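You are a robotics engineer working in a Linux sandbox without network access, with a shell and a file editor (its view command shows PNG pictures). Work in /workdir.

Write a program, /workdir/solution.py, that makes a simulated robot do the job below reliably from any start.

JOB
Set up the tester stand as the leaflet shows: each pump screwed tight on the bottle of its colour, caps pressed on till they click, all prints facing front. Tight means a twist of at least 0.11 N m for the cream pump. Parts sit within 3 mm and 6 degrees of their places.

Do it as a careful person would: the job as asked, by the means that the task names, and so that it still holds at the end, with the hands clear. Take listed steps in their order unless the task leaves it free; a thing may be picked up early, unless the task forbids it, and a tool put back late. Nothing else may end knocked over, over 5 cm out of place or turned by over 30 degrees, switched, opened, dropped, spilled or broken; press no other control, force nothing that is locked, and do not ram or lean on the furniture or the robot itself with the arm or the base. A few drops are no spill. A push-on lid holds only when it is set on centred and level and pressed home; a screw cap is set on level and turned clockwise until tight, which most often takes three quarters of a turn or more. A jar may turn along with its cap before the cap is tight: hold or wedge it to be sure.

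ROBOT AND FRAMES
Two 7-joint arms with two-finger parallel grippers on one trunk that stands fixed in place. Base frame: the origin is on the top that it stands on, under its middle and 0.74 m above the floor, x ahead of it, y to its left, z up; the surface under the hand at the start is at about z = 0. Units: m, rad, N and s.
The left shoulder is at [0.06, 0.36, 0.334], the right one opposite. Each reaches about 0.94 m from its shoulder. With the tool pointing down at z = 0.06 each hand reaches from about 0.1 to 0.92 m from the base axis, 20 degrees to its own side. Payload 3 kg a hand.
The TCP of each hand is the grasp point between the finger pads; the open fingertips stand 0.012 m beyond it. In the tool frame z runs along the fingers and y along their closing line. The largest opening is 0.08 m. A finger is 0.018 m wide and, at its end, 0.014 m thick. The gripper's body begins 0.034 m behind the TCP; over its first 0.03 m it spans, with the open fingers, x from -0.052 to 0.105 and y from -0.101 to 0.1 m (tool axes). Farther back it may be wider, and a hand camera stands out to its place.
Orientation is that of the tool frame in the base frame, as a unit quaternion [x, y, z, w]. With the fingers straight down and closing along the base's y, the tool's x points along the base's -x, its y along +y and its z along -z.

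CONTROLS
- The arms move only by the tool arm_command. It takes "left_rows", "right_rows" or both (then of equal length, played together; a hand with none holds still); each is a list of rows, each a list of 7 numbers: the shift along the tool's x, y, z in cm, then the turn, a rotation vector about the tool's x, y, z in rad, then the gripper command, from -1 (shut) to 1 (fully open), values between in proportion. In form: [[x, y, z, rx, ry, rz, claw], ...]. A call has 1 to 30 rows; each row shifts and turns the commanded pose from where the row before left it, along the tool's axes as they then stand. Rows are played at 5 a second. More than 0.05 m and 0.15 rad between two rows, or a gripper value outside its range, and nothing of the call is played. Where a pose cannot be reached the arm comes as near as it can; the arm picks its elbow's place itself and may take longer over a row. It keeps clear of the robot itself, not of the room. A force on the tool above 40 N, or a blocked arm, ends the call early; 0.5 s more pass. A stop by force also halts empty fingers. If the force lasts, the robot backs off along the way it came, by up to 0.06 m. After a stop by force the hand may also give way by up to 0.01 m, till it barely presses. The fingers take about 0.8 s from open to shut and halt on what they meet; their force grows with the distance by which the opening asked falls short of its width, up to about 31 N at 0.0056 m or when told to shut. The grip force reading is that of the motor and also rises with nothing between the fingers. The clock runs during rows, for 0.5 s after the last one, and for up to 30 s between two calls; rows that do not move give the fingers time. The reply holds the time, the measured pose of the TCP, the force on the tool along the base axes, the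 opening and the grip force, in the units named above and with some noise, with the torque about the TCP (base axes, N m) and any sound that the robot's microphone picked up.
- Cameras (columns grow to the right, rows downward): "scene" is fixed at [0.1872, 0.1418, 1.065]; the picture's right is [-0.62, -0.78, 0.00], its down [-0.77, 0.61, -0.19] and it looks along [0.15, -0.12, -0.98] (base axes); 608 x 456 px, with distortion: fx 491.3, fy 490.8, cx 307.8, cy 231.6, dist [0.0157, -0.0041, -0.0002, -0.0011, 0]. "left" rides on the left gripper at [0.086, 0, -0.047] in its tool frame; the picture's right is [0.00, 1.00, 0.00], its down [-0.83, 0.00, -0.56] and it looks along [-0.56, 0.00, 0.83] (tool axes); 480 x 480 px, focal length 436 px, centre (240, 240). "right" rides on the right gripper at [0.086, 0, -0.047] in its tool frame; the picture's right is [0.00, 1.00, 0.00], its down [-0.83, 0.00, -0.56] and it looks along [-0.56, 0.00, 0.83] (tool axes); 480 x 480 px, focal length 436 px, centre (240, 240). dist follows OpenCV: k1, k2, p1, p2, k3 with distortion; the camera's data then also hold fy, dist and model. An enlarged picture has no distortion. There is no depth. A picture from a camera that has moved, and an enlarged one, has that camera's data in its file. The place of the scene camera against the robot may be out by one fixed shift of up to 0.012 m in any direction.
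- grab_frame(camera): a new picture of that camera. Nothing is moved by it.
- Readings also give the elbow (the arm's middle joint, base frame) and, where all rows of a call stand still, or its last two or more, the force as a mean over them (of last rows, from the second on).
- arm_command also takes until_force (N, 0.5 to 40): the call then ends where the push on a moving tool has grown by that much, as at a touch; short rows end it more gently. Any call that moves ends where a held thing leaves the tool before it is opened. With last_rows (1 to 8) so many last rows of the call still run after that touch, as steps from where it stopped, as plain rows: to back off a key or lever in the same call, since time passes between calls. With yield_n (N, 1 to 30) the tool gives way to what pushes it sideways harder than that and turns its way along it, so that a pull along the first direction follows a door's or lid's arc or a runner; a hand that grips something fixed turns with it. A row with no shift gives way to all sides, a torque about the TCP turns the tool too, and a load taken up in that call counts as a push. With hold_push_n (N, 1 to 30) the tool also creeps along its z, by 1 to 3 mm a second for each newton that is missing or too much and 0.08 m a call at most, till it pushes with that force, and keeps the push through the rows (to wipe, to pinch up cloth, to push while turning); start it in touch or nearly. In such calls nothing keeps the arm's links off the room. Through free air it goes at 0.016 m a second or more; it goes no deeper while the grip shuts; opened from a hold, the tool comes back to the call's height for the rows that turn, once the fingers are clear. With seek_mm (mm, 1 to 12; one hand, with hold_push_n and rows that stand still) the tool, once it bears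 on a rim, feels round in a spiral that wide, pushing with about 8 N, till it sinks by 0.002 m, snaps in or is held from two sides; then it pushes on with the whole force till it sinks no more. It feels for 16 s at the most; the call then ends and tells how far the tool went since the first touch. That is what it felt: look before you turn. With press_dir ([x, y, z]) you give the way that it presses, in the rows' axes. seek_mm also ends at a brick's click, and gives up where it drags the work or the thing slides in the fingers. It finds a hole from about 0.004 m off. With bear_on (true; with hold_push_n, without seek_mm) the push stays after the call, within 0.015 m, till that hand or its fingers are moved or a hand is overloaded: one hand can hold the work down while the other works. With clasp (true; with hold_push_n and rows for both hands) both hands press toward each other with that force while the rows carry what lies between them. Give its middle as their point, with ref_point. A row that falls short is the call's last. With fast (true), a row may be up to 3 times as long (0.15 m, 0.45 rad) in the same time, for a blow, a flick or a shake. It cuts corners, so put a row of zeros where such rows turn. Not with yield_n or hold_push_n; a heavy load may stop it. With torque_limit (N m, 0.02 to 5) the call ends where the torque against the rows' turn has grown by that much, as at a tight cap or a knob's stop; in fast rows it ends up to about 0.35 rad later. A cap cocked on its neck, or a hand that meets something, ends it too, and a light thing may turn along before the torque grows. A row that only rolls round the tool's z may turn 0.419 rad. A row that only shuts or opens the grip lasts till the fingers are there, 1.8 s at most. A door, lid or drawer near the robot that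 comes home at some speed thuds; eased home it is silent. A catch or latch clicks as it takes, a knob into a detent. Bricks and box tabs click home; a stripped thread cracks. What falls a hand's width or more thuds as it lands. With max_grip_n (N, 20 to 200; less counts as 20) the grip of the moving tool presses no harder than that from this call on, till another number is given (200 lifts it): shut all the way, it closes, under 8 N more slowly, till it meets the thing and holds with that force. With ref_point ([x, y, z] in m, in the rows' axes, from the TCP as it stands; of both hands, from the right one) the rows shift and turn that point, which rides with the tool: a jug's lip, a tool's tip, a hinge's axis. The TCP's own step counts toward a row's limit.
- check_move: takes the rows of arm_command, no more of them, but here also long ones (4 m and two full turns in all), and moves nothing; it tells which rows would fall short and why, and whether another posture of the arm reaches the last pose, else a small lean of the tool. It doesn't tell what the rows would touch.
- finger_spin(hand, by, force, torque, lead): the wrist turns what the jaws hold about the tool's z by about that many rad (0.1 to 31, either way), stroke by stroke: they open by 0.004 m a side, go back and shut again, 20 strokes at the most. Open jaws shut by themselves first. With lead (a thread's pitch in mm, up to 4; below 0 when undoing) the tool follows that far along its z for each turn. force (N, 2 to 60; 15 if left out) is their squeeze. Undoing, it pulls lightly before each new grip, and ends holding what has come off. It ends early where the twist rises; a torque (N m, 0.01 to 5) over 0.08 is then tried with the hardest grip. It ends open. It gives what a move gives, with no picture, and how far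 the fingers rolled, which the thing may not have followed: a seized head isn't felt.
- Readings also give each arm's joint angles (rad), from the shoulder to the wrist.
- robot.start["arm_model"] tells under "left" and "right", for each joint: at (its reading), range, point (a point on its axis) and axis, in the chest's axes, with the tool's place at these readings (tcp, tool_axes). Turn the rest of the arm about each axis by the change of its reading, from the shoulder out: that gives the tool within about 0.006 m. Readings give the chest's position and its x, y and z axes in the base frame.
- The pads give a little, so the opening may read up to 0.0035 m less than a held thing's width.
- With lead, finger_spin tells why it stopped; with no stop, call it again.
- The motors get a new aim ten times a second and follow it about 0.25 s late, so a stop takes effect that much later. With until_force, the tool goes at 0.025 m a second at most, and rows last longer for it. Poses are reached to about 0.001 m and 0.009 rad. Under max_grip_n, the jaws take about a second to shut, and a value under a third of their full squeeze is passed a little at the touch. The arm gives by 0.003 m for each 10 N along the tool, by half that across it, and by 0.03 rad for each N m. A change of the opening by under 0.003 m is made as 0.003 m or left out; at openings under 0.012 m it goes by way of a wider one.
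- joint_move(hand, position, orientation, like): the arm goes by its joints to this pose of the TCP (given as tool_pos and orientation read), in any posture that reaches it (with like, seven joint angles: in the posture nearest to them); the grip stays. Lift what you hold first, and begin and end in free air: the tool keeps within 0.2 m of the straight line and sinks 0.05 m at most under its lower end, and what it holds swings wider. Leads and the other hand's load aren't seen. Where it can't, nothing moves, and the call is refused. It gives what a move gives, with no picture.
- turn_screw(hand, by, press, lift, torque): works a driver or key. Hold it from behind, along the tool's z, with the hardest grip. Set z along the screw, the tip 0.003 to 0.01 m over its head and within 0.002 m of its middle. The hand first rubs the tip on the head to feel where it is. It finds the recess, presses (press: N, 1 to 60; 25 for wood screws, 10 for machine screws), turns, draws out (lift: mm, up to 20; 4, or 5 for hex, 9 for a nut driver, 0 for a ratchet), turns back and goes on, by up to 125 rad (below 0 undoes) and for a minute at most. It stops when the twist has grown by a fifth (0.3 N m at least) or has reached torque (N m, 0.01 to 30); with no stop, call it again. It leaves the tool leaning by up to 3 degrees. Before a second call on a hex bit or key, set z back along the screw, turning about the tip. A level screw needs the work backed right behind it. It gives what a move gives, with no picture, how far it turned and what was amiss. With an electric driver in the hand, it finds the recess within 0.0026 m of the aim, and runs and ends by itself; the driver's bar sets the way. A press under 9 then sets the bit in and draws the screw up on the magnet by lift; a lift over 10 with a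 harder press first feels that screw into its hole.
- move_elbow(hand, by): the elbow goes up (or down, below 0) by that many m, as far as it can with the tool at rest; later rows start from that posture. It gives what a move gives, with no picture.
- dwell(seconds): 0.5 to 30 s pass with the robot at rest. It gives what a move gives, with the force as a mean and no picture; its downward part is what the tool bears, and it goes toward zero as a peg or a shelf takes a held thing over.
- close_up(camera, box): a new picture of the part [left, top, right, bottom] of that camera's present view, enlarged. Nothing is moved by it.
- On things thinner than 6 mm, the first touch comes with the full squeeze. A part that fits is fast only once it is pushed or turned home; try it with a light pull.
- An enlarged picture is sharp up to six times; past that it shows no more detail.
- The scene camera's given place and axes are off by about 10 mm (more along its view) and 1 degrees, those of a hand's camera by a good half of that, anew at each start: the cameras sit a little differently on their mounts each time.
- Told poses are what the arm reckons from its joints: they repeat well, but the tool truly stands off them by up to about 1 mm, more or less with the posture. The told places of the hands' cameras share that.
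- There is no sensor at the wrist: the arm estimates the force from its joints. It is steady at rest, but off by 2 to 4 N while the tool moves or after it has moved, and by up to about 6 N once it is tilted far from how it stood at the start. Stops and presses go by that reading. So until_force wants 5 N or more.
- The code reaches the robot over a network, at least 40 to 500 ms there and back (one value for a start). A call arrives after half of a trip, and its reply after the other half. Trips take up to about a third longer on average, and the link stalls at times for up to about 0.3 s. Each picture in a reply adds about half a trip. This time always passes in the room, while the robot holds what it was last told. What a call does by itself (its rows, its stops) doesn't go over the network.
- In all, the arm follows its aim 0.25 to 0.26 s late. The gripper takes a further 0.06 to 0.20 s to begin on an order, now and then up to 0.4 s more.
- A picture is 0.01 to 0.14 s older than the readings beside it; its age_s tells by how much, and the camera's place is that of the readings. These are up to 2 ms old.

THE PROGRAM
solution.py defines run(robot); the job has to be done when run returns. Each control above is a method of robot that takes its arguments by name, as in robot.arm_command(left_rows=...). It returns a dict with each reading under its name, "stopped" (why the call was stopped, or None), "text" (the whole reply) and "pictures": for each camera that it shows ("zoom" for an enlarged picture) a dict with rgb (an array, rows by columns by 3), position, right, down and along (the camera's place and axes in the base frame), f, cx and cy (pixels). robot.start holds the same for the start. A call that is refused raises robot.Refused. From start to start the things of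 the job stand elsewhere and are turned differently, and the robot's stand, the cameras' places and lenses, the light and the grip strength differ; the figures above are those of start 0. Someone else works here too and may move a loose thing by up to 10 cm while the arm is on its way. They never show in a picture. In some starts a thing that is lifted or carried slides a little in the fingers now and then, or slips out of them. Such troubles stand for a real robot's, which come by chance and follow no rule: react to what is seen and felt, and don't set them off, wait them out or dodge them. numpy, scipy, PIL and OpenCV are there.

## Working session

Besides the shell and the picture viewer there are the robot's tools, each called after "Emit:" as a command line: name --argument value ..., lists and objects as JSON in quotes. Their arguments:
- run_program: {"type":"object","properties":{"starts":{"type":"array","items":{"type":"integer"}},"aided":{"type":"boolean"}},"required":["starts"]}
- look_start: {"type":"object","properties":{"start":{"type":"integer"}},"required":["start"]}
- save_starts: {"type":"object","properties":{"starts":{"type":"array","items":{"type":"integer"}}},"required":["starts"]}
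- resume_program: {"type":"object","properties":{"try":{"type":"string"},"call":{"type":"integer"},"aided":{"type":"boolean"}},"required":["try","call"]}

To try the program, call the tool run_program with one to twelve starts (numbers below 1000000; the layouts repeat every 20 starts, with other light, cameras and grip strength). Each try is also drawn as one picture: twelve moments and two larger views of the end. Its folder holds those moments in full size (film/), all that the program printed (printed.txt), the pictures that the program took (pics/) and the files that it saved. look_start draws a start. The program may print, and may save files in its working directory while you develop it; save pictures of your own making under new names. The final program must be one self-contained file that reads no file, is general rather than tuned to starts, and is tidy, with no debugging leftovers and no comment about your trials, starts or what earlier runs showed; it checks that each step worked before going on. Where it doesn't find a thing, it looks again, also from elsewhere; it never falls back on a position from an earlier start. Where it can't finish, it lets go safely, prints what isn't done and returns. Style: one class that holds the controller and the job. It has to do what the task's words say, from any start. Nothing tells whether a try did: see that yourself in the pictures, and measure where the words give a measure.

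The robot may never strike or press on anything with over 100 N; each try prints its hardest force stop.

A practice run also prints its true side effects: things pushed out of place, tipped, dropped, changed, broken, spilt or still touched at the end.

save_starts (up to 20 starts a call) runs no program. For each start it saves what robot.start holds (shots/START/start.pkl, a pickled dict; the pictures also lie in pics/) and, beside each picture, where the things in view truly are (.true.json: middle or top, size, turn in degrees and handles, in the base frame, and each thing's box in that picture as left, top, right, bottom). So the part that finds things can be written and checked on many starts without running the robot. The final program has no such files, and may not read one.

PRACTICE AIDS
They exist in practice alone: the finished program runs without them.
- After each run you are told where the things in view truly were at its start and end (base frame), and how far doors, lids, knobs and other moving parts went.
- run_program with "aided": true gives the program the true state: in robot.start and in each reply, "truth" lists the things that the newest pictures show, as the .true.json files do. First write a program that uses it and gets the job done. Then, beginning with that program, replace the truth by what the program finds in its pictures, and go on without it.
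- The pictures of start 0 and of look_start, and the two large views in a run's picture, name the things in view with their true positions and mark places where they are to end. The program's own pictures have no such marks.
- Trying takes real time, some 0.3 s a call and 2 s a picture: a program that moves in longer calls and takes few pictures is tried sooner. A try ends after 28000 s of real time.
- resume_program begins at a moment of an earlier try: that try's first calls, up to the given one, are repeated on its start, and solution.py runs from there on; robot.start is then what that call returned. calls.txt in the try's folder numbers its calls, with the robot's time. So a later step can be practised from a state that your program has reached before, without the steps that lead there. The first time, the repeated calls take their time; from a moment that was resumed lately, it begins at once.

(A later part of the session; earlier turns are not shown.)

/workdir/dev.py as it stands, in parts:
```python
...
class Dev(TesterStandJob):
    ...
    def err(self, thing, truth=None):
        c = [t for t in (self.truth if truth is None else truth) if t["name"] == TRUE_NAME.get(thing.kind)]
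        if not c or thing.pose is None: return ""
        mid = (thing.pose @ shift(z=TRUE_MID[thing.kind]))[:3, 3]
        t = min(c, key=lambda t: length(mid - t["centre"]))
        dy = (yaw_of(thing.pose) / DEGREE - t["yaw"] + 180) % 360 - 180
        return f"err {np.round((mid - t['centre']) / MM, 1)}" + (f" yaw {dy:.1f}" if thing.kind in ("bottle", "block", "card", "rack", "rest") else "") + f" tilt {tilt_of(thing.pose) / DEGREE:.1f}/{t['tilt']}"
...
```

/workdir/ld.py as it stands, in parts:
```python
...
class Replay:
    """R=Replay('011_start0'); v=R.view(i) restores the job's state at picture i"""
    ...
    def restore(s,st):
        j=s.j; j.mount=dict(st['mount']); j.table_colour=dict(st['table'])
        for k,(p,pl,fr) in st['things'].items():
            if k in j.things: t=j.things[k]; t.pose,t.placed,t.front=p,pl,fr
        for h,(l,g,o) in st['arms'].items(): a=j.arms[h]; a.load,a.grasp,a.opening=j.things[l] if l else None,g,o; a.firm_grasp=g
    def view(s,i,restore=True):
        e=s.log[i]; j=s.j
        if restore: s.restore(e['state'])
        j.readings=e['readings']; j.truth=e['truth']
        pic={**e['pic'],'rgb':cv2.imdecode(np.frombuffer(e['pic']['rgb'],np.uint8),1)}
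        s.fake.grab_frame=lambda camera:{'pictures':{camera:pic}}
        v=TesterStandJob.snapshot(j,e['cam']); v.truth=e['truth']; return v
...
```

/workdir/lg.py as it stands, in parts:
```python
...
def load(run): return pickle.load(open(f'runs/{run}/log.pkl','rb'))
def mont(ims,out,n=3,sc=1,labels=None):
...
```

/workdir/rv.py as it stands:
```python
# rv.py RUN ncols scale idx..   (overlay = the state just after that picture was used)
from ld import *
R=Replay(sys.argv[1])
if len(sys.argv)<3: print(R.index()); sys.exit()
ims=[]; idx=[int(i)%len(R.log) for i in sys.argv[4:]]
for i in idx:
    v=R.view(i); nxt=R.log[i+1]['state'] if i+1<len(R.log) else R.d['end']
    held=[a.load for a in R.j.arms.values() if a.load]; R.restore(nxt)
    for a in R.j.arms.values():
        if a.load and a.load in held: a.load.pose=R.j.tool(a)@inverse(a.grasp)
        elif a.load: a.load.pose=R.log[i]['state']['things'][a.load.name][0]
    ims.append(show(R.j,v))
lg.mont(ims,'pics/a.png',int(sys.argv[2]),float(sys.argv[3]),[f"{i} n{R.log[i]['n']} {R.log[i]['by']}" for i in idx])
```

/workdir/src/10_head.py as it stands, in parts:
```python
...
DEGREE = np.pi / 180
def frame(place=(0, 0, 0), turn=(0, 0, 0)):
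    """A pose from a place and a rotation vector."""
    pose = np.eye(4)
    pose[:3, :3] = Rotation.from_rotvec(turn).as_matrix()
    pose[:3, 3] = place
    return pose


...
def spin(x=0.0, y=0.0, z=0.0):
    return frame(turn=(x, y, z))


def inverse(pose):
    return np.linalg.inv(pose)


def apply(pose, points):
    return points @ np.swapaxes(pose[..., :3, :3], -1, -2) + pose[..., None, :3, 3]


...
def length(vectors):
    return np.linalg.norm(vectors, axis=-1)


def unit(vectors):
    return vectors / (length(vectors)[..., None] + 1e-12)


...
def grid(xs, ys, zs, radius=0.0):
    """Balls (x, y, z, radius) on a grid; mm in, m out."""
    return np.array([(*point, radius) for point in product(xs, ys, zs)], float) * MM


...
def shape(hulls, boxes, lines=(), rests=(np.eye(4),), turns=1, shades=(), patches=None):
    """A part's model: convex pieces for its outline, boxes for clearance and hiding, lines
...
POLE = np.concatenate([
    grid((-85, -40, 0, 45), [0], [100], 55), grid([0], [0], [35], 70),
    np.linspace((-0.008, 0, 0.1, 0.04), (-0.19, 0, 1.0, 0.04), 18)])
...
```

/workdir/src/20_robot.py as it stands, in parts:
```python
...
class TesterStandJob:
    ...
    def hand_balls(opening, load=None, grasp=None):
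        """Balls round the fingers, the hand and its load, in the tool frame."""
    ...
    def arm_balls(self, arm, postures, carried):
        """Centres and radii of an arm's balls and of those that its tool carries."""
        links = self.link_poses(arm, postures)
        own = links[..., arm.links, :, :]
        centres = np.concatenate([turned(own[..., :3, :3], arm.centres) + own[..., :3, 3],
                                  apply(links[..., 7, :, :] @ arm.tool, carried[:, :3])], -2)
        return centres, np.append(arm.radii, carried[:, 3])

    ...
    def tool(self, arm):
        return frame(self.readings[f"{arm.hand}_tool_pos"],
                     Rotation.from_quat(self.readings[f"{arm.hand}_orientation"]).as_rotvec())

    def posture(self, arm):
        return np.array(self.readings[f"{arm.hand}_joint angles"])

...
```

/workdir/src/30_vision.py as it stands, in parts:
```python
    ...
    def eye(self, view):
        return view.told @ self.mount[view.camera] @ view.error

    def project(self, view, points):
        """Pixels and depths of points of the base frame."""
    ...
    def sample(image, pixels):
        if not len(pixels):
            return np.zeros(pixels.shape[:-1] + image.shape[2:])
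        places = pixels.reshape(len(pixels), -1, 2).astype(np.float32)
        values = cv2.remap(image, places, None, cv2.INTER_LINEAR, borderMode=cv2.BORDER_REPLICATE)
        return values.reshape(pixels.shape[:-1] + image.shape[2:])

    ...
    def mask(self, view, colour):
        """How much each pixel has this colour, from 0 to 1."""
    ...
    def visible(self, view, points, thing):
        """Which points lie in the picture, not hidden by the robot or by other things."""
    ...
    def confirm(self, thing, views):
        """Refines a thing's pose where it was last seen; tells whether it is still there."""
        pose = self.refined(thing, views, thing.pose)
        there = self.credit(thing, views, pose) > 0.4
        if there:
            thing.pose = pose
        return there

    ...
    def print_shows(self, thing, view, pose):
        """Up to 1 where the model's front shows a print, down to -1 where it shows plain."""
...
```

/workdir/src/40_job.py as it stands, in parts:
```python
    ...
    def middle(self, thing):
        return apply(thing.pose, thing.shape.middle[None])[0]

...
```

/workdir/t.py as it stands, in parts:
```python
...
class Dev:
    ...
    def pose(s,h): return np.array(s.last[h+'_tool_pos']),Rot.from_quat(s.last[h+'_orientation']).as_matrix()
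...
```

```bash
cd /workdir; tail -22 runs/017_start14/notes.txt | cut -c1-160; python rv.py 017_start14 | tr ' ' '\n' | tail -88 | head -24| tr '\n' ' '; python rv.py 017_start14 4 .75 101 102 103 104 105 106 170 171 172 173 174 175
```

```text
[489 884s p96]    load 95 block  [ 0.5  0.  -0. ] [ 0. -0. -0.] err [ 0.2  0.7 -0.5] yaw 0.1 tilt 20.0/20 base [-1.   0.9]
[496 891s p98] done install block left err [ 1.3 -0.5  0. ] yaw 0.1 tilt 0.0/0
[544 957s p118] SETBACK the card does not stay where it was seen
[592 1018s p138] SETBACK the card does not stay where it was seen
[640 1079s p158] SETBACK the card does not stay where it was seen
[686 1140s p174]    load 173 card SLID [-6.7 -0.4 -0.6] [-0.1  0.2  0.2] err [ 0.8 25.1 -1.1] yaw 0.4 tilt 0.2/0 base [0.4 0.6]
[695 1155s p176]    load 175 card SLID [1.9 0.2 0.6] [ 0.3 -0.3 -0.2] err [ 0.4 24.1 -0.4] yaw -0.2 tilt 0.7/0 base [0.2 0.6]
[698 1158s p178]    load 177 card SLID [ 2.8  0.  -0.8] [-0.2  0.2  0.1] err [ 1.  20.6 -0.8] yaw 0.4 tilt 0.6/1 base [-0.3  0.5]
[707 1174s p180]    load 179 card SLID [-3.6  0.   0.2] [-0.1 -0.1  0.1] err [ 1.3 24.5 -0.6] yaw -0.1 tilt 0.4/0 base [0.2 0.4]
[710 1177s p182]    load 181 card SLID [ 4.7 -0.4  0.1] [ 0.1  0.  -0. ] err [ 0.7 18.9 -0.8] yaw -0.1 tilt 0.0/0 base [0.  0.3]
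[714 1184s p182] STOP arm_command stopped in row 3 (left hand): it sank and bears again, or is held from two sides; the commanded pose is now the measured one
[714 1184s p182] SEEK stopped in row 3 (left hand): it sank and bears again, or is held from two sides; the commanded pose is now the measured one {'time': 1186
[714 1187s p182] SETBACK the card stopped 4 mm short of its seat
[723 1204s p184]    load 183 card SLID [-5.5  0.4  0.8] [ 0.1  5.1 -0.1] err [ 0.4 25.2 -2.1] yaw -0.1 tilt 5.2/5 base [0.2 0.1]
[732 1220s p186]    load 185 card SLID [-0.8 -0.3 -0.8] [-0.2  0.2  0.1] err [ 0.4 25.8 -0.4] yaw 0.2 tilt 0.4/0 base [0.3 0.3]
[735 1223s p188]    load 187 card SLID [-1.7 -0.  -0.7] [-0.1 -0.9 -0.1] err [ 0.8 28.4 -2. ] yaw -0.3 tilt 0.7/0 base [-0.   0.4]
[740 1230s p188] STOP arm_command stopped in row 3 (left hand): it sank and bears again, or is held from two sides; the commanded pose is now the measured one
[740 1230s p188] SEEK stopped in row 3 (left hand): it sank and bears again, or is held from two sides; the commanded pose is now the measured one {'time': 1234
[740 1234s p188] SETBACK the card stopped 7 mm short of its seat
[741 1237s p188] FAILED install card right err [ 1.9 29.  91.4] yaw 0.2 tilt 0.3/0
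[741 1237s p188] LEFT ['the card in its slot']
[741 1237s p188] real 1374s cpu 121s pictures 188
100:503l:take<install 101:506l:look_at<search 102:508l:look_at<inspect 103:510l:look_at<search 104:512l:look_at<search 105:515l:take<install 106:517l:take<install 107:520l:look_at<search 108:522l:look_at<inspect 109:524l:look_at<inspect 110:527l:take<install 111:529l:take<install 112:532l:look_at<search 113:534l:look_at<inspect 114:536l:look_at<inspect 115:539l:take<install 116:541l:take<install 117:544l:look_at<search 118:546l:look_at<inspect 119:548l:look_at<inspect 120:551l:take<install 121:553l:take<install 122:556l:look_at<search 123:558l:look_at<inspect 
```

View /workdir/pics/a.png

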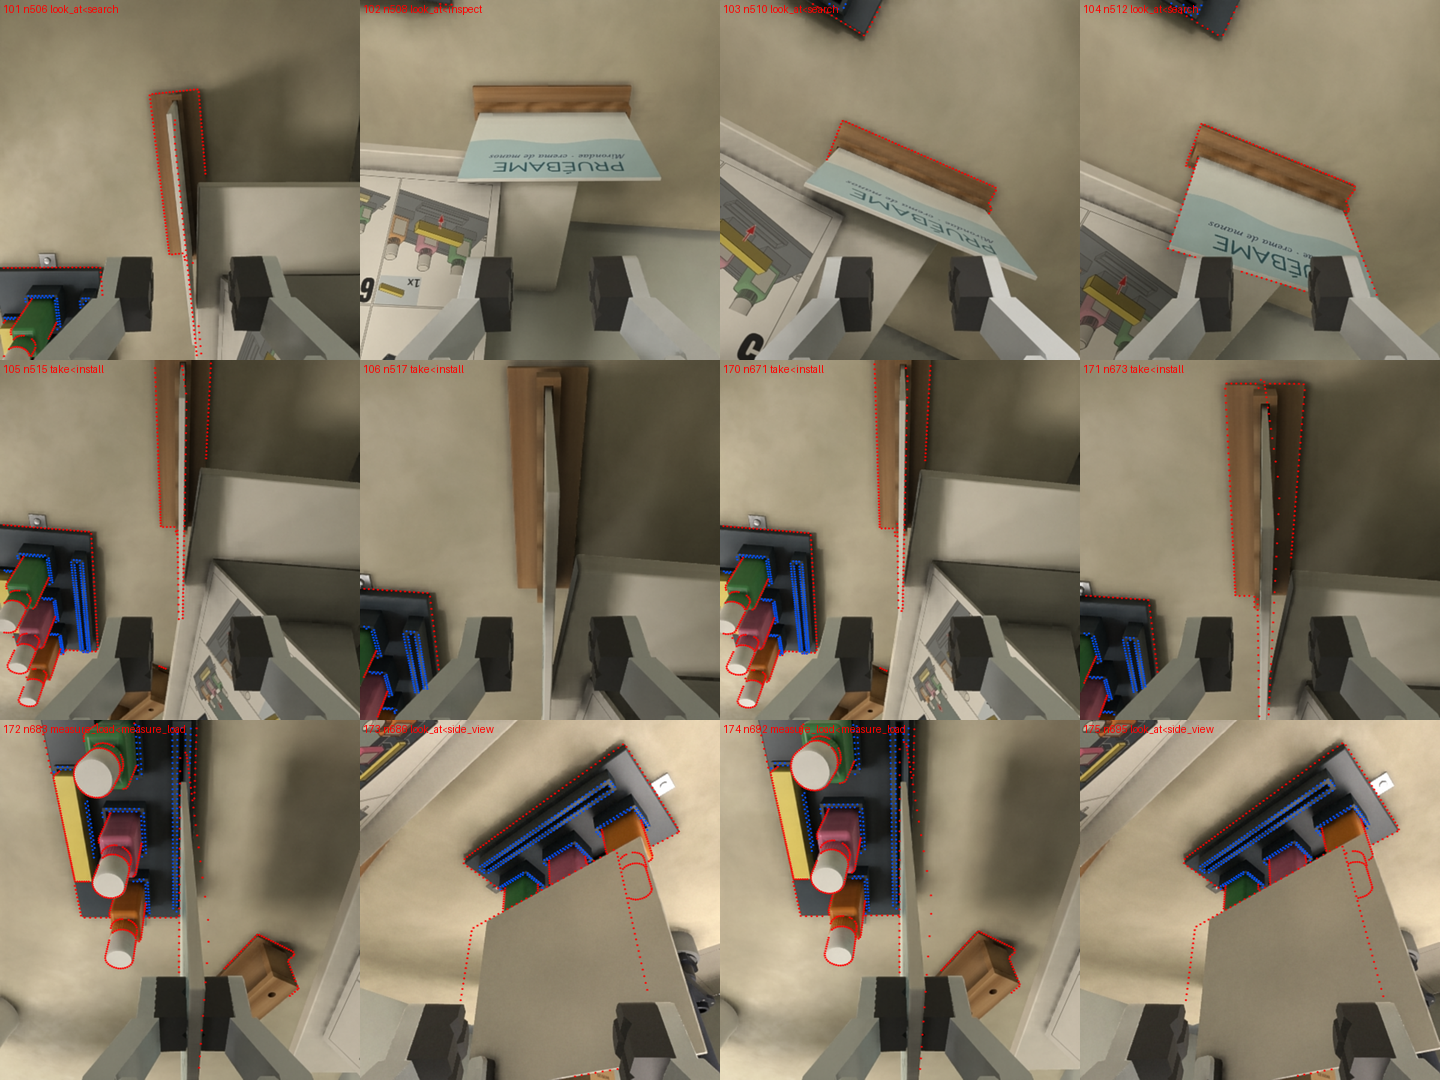

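```bash
cd /workdir; for s in 12 14 15 18; do echo "-- $s"; grep -B4 -A1 "held thing left" runs/017_start$s/moves.txt | cut -c1-150; done; python - <<'E'
from ld import *
ims=[]
for run,idx in (('017_start12',(23,24)),('017_start15',(-2,-1)),('017_start18',(-2,-1)),('017_start9',(-14,-10))):
    R=Replay(run)
    for i in idx: v=R.view(i%len(R.log)); ims.append(np.clip(v.raw,0,255).astype(np.uint8))
lg.mont(ims,'pics/a.png',4,.8,['']*8)
E
```

```text
-- 12
54 84s p23 r arm_c glide<settle<take<install<attempt<attempt<wor [0.2119, 0.1337, 0.1196] F [2.3, -0.2, 0.6] w 0.066  
55 87s p23 r arm_c glide<grip<take<install<attempt<attempt<work< [0.2118, 0.1343, 0.0718] F [1.2, -0.2, 1.0] w 0.066  
56 89s p23 r arm_c set_fingers<grip<take<install<attempt<attempt [0.2118, 0.1343, 0.0719] F [1.5, -0.7, 0.9] w 0.0425  
57 91s p23 r arm_c glide<lift<take<install<attempt<attempt<work< [0.212, 0.1342, 0.102] F [0.1, 1.4, -3.9] w 0.0425  
58 92s p23 r arm_c glide<lift<take<install<attempt<attempt<work< [0.2117, 0.1339, 0.1743] F [2.2, 0.7, -1.3] w 0.0 stopped in row 5 (right hand): the 
59 94s p23 r arm_c set_fingers<back_out<back_out<attempt<attempt [0.2117, 0.134, 0.1742] F [2.2, 0.7, -1.3] w 0.008  
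-- 14
59 104s p23 r arm_c glide<settle<grip<take<install<attempt<attemp [0.3631, 0.3413, 0.0726] F [0.0, 0.1, -0.8] w 0.0661  
60 105s p23 r arm_c glide<settle<grip<take<install<attempt<attemp [0.3636, 0.3402, 0.0714] F [-0.4, 0.3, -1.0] w 0.0661  
61 107s p23 r arm_c set_fingers<grip<take<install<attempt<attempt [0.3636, 0.3404, 0.0717] F [-0.2, 0.0, -0.7] w 0.0423  
62 108s p23 r arm_c glide<lift<take<install<attempt<attempt<work< [0.364, 0.3401, 0.1019] F [-0.5, -0.6, -2.0] w 0.042  
63 110s p23 r arm_c glide<lift<take<install<attempt<attempt<work< [0.3638, 0.3406, 0.2066] F [0.7, -0.3, -1.1] w 0.0109 stopped in row 7 (right hand):
64 112s p23 r joint swing<travel<take_turn<look_at<search<inspect [0.4008, 0.3616, 0.3337] F [-0.1, 0.3, -1.3] w 0.0  
-- 15
337 689s p69 l arm_c glide<settle<take<install<attempt<attempt<wor [0.2796, -0.4067, 0.0544] F [2.0, -1.1, 0.7] w 0.0493  
338 691s p69 l arm_c glide<grip<take<install<attempt<attempt<work< [0.2768, -0.4152, 0.0222] F [1.4, 0.4, -0.7] w 0.0493  
339 693s p69 l arm_c set_fingers<grip<take<install<attempt<attempt [0.277, -0.4151, 0.0222] F [1.2, 1.1, 1.5] w 0.0269  
340 694s p69 l arm_c glide<lift<take<install<attempt<attempt<work< [0.2791, -0.407, 0.052] F [1.1, 0.6, 0.0] w 0.0269  
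341 696s p69 l arm_c glide<lift<take<install<attempt<attempt<work< [0.2844, -0.3875, 0.1293] F [0.2, 0.0, -2.5] w 0.0 stopped in row 5 (left hand): th
342 697s p69 l arm_c set_fingers<back_out<back_out<attempt<attempt [0.2844, -0.3875, 0.129] F [0.2, 0.0, -2.4] w 0.008  
-- 18
381 728s p77 r arm_c set_fingers<grip<take<install<attempt<attempt [0.3384, -0.552, 0.0196] F [0.1, -0.1, -1.4] w 0.0267  
382 730s p77 r arm_c glide<lift<take<install<attempt<attempt<work< [0.3376, -0.5517, 0.0496] F [-0.9, 1.0, -2.1] w 0.0267  
383 732s p77 r arm_c glide<lift<take<install<attempt<attempt<work< [0.3392, -0.5527, 0.1552] F [-0.7, 0.9, -3.3] w 0.0267  
384 734s p77 r joint swing<swing<travel<take_turn<hover<set_in<ins [0.3603, -0.4711, 0.0873] F [0.0, 1.0, -1.7] w 0.0267  
385 736s p77 r joint swing<swing<travel<take_turn<hover<set_in<ins [0.4725, -0.416, 0.179] F [0.0, 1.5, -3.1] w 0.0 stopped (right hand): the held thi
386 738s p77 r joint swing<travel<take_turn<hover<set_in<install<a [0.3596, -0.1997, 0.211] F [0.1, -0.8, -0.8] w 0.0  
```

View /workdir/pics/a.png

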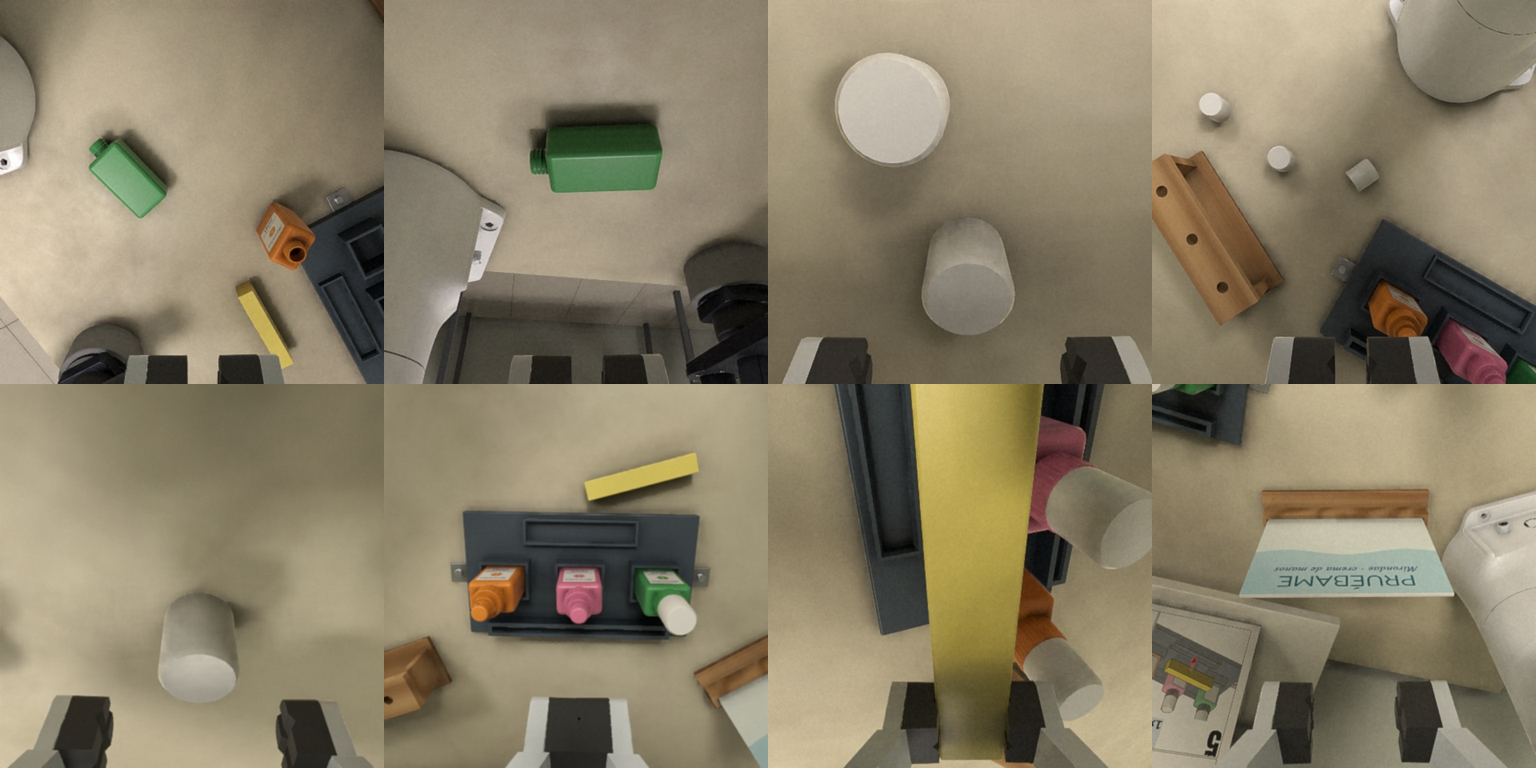

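```bash
cd /workdir; ls runs/017_start9/film; python - <<'E'
from ld import *
import glob
R=Replay('017_start9'); ims=[]
for i,e in enumerate(R.log):
    if e['by'].startswith('let_go') and 96<i<104: ims.append(np.clip(R.view(i).raw,0,255).astype(np.uint8))
ims.append(np.clip(R.view(len(R.log)-5).raw,0,255).astype(np.uint8))
ims+= [cv2.resize(cv2.imread(f)[...,::-1],(480,480)) for f in sorted(glob.glob('runs/017_start9/film/*'))[-3:]]
lg.mont(ims,'pics/a.png',3,1,['']*len(ims))
E
```

```text
00_0s.png
01_19s.png
02_60s.png
03_114s.png
04_185s.png
05_231s.png
06_337s.png
07_418s.png
08_583s.png
09_725s.png
10_945s.png
11_1031s.png
```

View /workdir/pics/a.png

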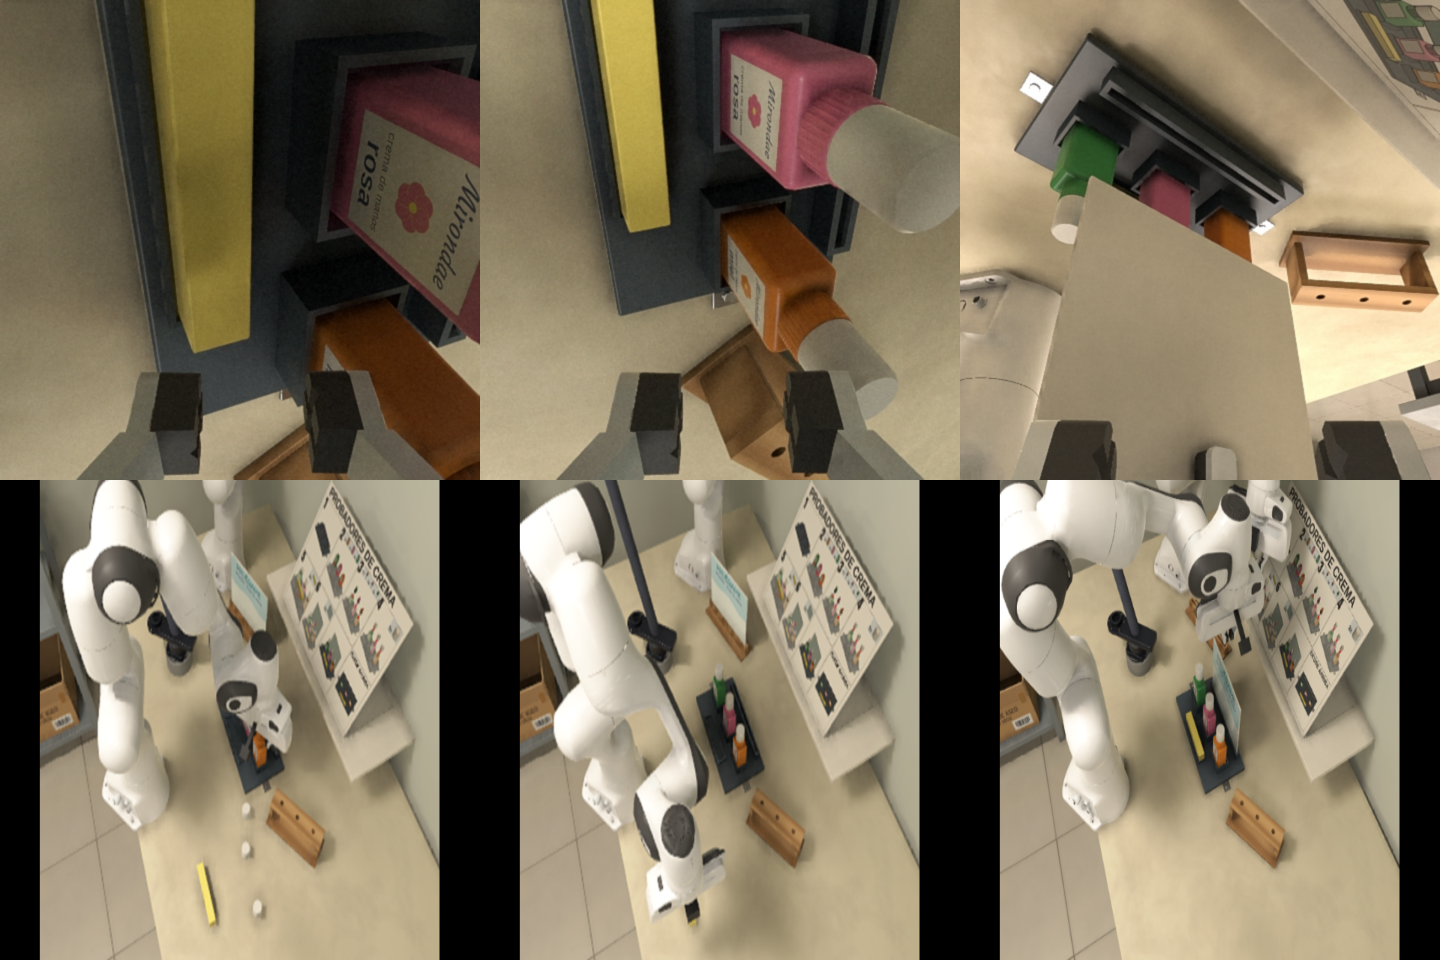

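```bash
cd /workdir; grep block runs/017_start9/notes.txt | cut -c1-170; python - <<'E'
from ld import *
R=Replay('017_start9'); j=R.j; ims=[]; lab=[]
for i,e in enumerate(R.log[:-1]):
    v=R.view(i); st=R.log[max(i+1,22)]['state']; R.restore(st); B=j.things['block']
    if B.pose is None: continue
    a,b=j.print_shows(B,v,B.pose),j.print_shows(B,v,B.pose@spin(z=np.pi))
    if a or b:
        u=j.project(v,j.middle(B))[0].astype(int); im=np.pad(np.clip(v.raw,0,255).astype(np.uint8),((120,120),(120,120),(0,0)))[u[1]:u[1]+240,u[0]:u[0]+240]
        if im.shape[:2]==(240,240): ims.append(im); lab.append(f'{i} {a:.2f} {b:.2f} f{B.front:.1f} {j.err(B)[-22:]}')
lg.mont(ims[:18],'pics/a.png',6,1,lab)
E
```

```text
[79 165s p27]    load 26 block  [-0.  -1.3  0. ] [ 0. -0. -0.] err [ 11.2 -11.5  -0.4] yaw -177.9 tilt 0.1/0 base [0. 0.]
[87 175s p29] done free_block []
[524 971s p98]    load 97 block  [-0.7  0.3  0.1] [0. 0. 0.] err [-0.4  0.2 -0.5] yaw 179.9 tilt 20.0/20 base [-0.3  0.2]
[526 974s p99]    load 98 block  [-0.3  0.1  0. ] [0. 0. 0.] err [-0.2  0.7 -0. ] yaw 179.2 tilt 19.9/20 base [0.6 0.2]
[536 985s p101] done install block right err [0.3 0.9 0. ] yaw -180.0 tilt 0.0/0
```

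View /workdir/pics/a.png

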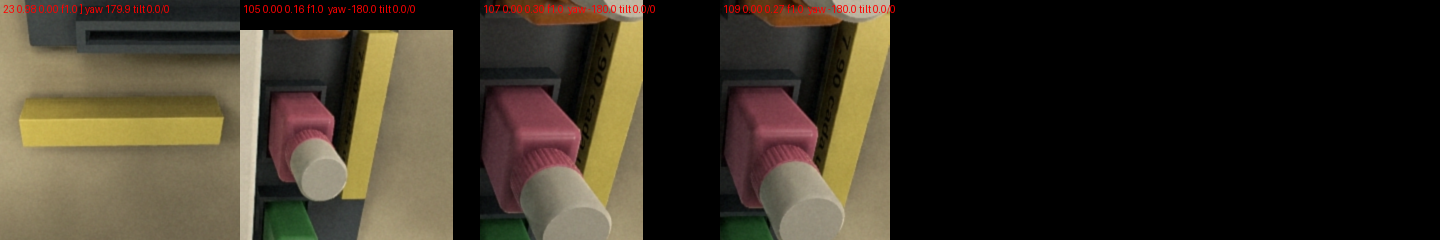

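```bash
cd /workdir; cat > t17.py <<'E'
# rectified block faces (true pose refined), from all logs
from ld import *
import os
out=[]
for run in sorted(os.listdir('runs')):
    if run[:3] not in('016','017') or not os.path.exists(f'runs/{run}/log.pkl'): continue
    R=Replay(run); j=R.j; B=j.things['block']; n=0
    for i,e in enumerate(R.log[:-1]):
        if i<13 or i>40: continue
        t=[t for t in e['truth'] if t['name']=='price block' and t['tilt']==0]
        if not t: continue
        v=R.view(i); R.restore(R.log[min(max(i,23),len(R.log)-1)]['state'])
        if any(a.load is B for a in j.arms.values()): continue
        pose=frame(np.array(t[0]['centre'])*[1,1,0],(0,0,t[0]['yaw']*DEGREE)); B.pose=pose
        if not j.confirm(B,[v]): continue
        for side,p in enumerate((B.pose,B.pose@spin(z=np.pi))):
            P=apply(p,grid(np.arange(-60,60,.5),[-10],np.arange(26,0,-.5))[:,:3]); way=j.eye(v)[:3,3]-P.mean(0); facing=unit(way)@-p[:3,1]
            if facing<.2 or j.visible(v,P[::37],B).mean()<.7: continue
            j.mask(v,'yellow'); im=j.sample(v.image,j.project(v,P)[0]).reshape(240,52,3).transpose(1,0,2)
            out.append((run,i,side,facing,length(way),im))
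pickle.dump(out,open('faces.pkl','wb')); print(len(out))
E
python t17.py; python - <<'E'
from ld import *
F=pickle.load(open('faces.pkl','rb'))
im=np.zeros((66*((len(F)+5)//6),6*245,3),np.uint8)
for k,(run,i,side,f,d,a) in enumerate(F):
    y,x=k//6*66,k%6*245; im[y+13:y+65,x:x+240]=np.clip(a/np.median(a[...,1])*150,0,255)
    cv2.putText(im,f'{run[2:3]}/{run[9:]} {i} s{side} f{f:.2f} d{d:.2f} b{np.median(a[...,1]):.2f}',(x,y+10),0,.38,(255,255,255))
cv2.imwrite('pics/a.png',im[...,::-1])
E
```

```text
62
```

View /workdir/pics/a.png

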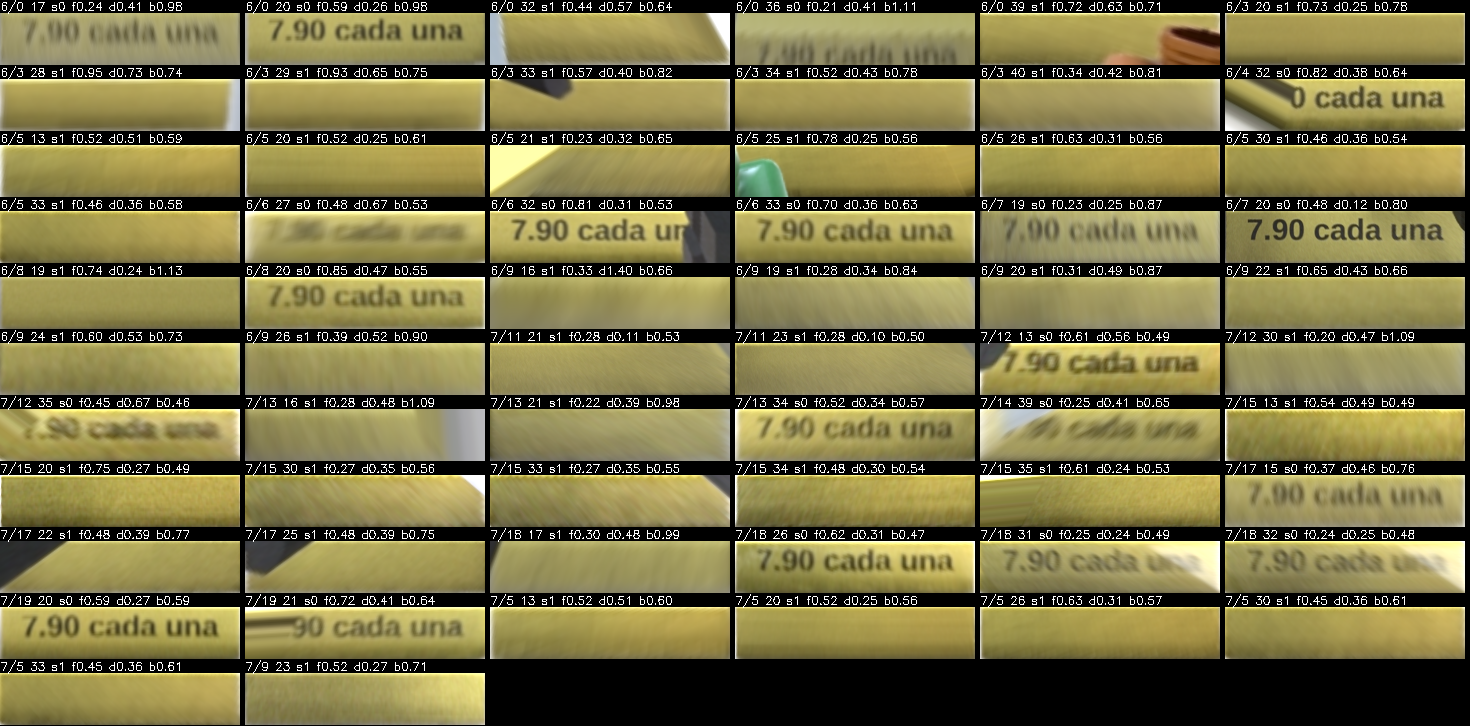

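```bash
cd /workdir; python - <<'E'
from ld import *
R=Replay('017_start15'); print([t for t in R.log[-1]['truth'] if t['name'] in('dust cap',)][0])
R=Replay('017_start12'); print([t for t in R.log[24]['truth'] if 'bottle' in t['name']][0])
print([c['reply'] for c in R.d['calls'] if c['n']==58][0]['stopped'])
R=Replay('017_start19'); j=R.j; j.floor=0
c=[c for c in R.d['calls'] if c['n']==61][0]; j.readings=c['reply']; R.restore(R.log[24]['state'])
a=j.arms['right']; o=j.arms['left']; q=j.posture(a); print(q,j.posture(o),j.tool(a))
C,r=j.arm_balls(a,q,j.hand_balls(.054)); D,s=j.arm_balls(o,j.posture(o),j.hand_balls(.08))
G=cdist(C,D)-r[:,None]-s; 
for k in np.argsort(G.ravel())[:4]: u,v=np.unravel_index(k,G.shape); print(u,v,len(a.radii),G[u,v],C[u],r[u],D[v],s[v])
G=cdist(C,POLE[:,:3])-r[:,None]-POLE[:,3]; print('pole',G.min(),np.unravel_index(G.argmin(),G.shape))
for c in R.d['calls']:
    if 50<c['n']<60: print(c['n'],c['by'],c['reply']['right_tool_pos'],np.round(c['reply']['right_joint angles'],2))
E
grep -o "fell short[^|]*\|could not[^|]*" runs/017_start19/calls.txt | head -3; grep -n "" runs/017_start19/calls.txt | sed -n 56,60p
```

```text
{'name': 'dust cap', 'centre': [0.253, -0.381, 0.014], 'size': [0.027, 0.027, 0.029], 'yaw': -115.0, 'tilt': 90, 'foot_top_z': [-0.005, 0.033]}
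{'name': 'hand cream bottle', 'centre': [0.162, 0.2, 0.016], 'size': [0.044, 0.032, 0.095], 'yaw': -167.0, 'tilt': 90, 'foot_top_z': [0.0, 0.032]}
stopped in row 5 (right hand): the held thing left the tool; the commanded pose is now the measured one
[ 0.883  0.702  0.475  1.817 -0.253  0.501 -0.553] [-1.618 -0.552  0.014  2.403  0.01   1.288 -0.01 ] [[ 0.3959 -0.9121 -0.106   0.2119]
 [-0.8817 -0.4099  0.2338  0.3114]
 [-0.2567  0.0009 -0.9665  0.1117]
 [ 0.      0.      0.      1.    ]]
19 5 21 0.0024046458509318774 [0.2327 0.2647 0.3044] 0.065 [0.1199 0.3629 0.334 ] 0.085
20 5 21 0.010687305795319832 [0.2374 0.2542 0.3479] 0.065 [0.1199 0.3629 0.334 ] 0.085
52 1 21 0.015308575198025004 [0.1258 0.2704 0.1551] 0.009000000000000001 [0.06   0.3601 0.1503] 0.087
51 1 21 0.017820937157374622 [0.1349 0.2745 0.1551] 0.009000000000000001 [0.06   0.3601 0.1503] 0.087
pole 0.14342273167416258 (np.int64(15), np.int64(10))
52 swing<travel<take_turn<take<install<attempt<a [0.452, 0.013, 0.2845] [ 0.48  0.04  0.32  2.15 -0.2   0.96 -1.45]
53 swing<travel<take_turn<take<install<attempt<a [0.2226, 0.2879, 0.2083] [ 0.77  0.48  0.57  1.9  -0.14  0.63 -0.6 ]
54 set_fingers<take<install<attempt<attempt<work [0.2231, 0.2876, 0.2083] [ 0.77  0.48  0.57  1.91 -0.14  0.63 -0.61]
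56 glide<take<install<attempt<attempt<work<run<< [0.2132, 0.3093, 0.12] [ 0.87  0.68  0.48  1.83 -0.24  0.51 -0.56]
58 glide<grip<take<install<attempt<attempt<work< [0.2118, 0.3115, 0.1117] [ 0.88  0.7   0.48  1.82 -0.25  0.5  -0.55]
59 glide<settle<grip<take<install<attempt<attemp [0.212, 0.3114, 0.1118] [ 0.88  0.7   0.48  1.82 -0.25  0.5  -0.55]
56:56 123.2 s arm_command
57:57 123.6 s grab_frame
58:58 125.5 s arm_command
59:59 126.5 s arm_command
60:60 127.6 s arm_command
```

```bash
cd /workdir; cat > t18.py <<'E'
# jumps of true things that are not held
from ld import *
for run in sys.argv[1:]:
    try: R=Replay(run)
    except FileNotFoundError: continue
    j=R.j; first=[]; told=set()
    for i,e in enumerate(R.log):
        R.restore(e['state']); j.readings=e['readings']
        for t in e['truth']:
            c=np.array(t['centre'])
            if i<20 and not any(t['name']==f['name'] and length(c-f['centre'])<.004 for f in first): first.append(t); 
            elif not any(t['name']==f['name'] and length(c-f['centre'])<.006 for f in first):
                loc=apply(inverse(j.stand.pose),c[None])[0]
                if abs(loc[0])<.14 and abs(loc[1])<.1 or c[2]>.11: continue
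                key=(t['name'],*np.round(c,2))
                if key not in told: told.add(key); print(run,i,e['by'],t['name'],c,t['yaw'],t['tilt'])
    n={}
    for f in first: n[f['name']]=n.get(f['name'],0)+1
    if max(n.values())>3 or any(v>1 for k,v in n.items() if k in('price block','pump rack','card rest')): print(run,'early',n)
E
python t18.py $(ls runs | grep -E "01[567]")
```

```text
016_start0 30 look_at<search hand cream bottle [0.419 0.566 0.022] 113.0 90
016_start3 77 take<install dust cap [ 0.322 -0.134  0.015] -103.0 0
016_start7 22 let_go<relocate price block [ 0.471 -0.626  0.013] -45.0 0
016_start9 39 let_go<relocate price block [ 0.341 -0.495  0.013] -44.0 0
017_start11 34 take<install price block [0.078 0.52  0.01 ] -13.0 90
017_start12 23 look_at<search hand cream bottle [0.162 0.2   0.016] -167.0 90
017_start15 69 look_at<search dust cap [ 0.253 -0.381  0.014] -115.0 90
017_start18 77 look_at<search dust cap [ 0.359 -0.532  0.015] -62.0 180
017_start9 21 take<relocate price block [ 0.471 -0.071  0.013] 136.0 0
017_start9 27 let_go<relocate price block [ 0.336 -0.491  0.013] 134.0 0
```

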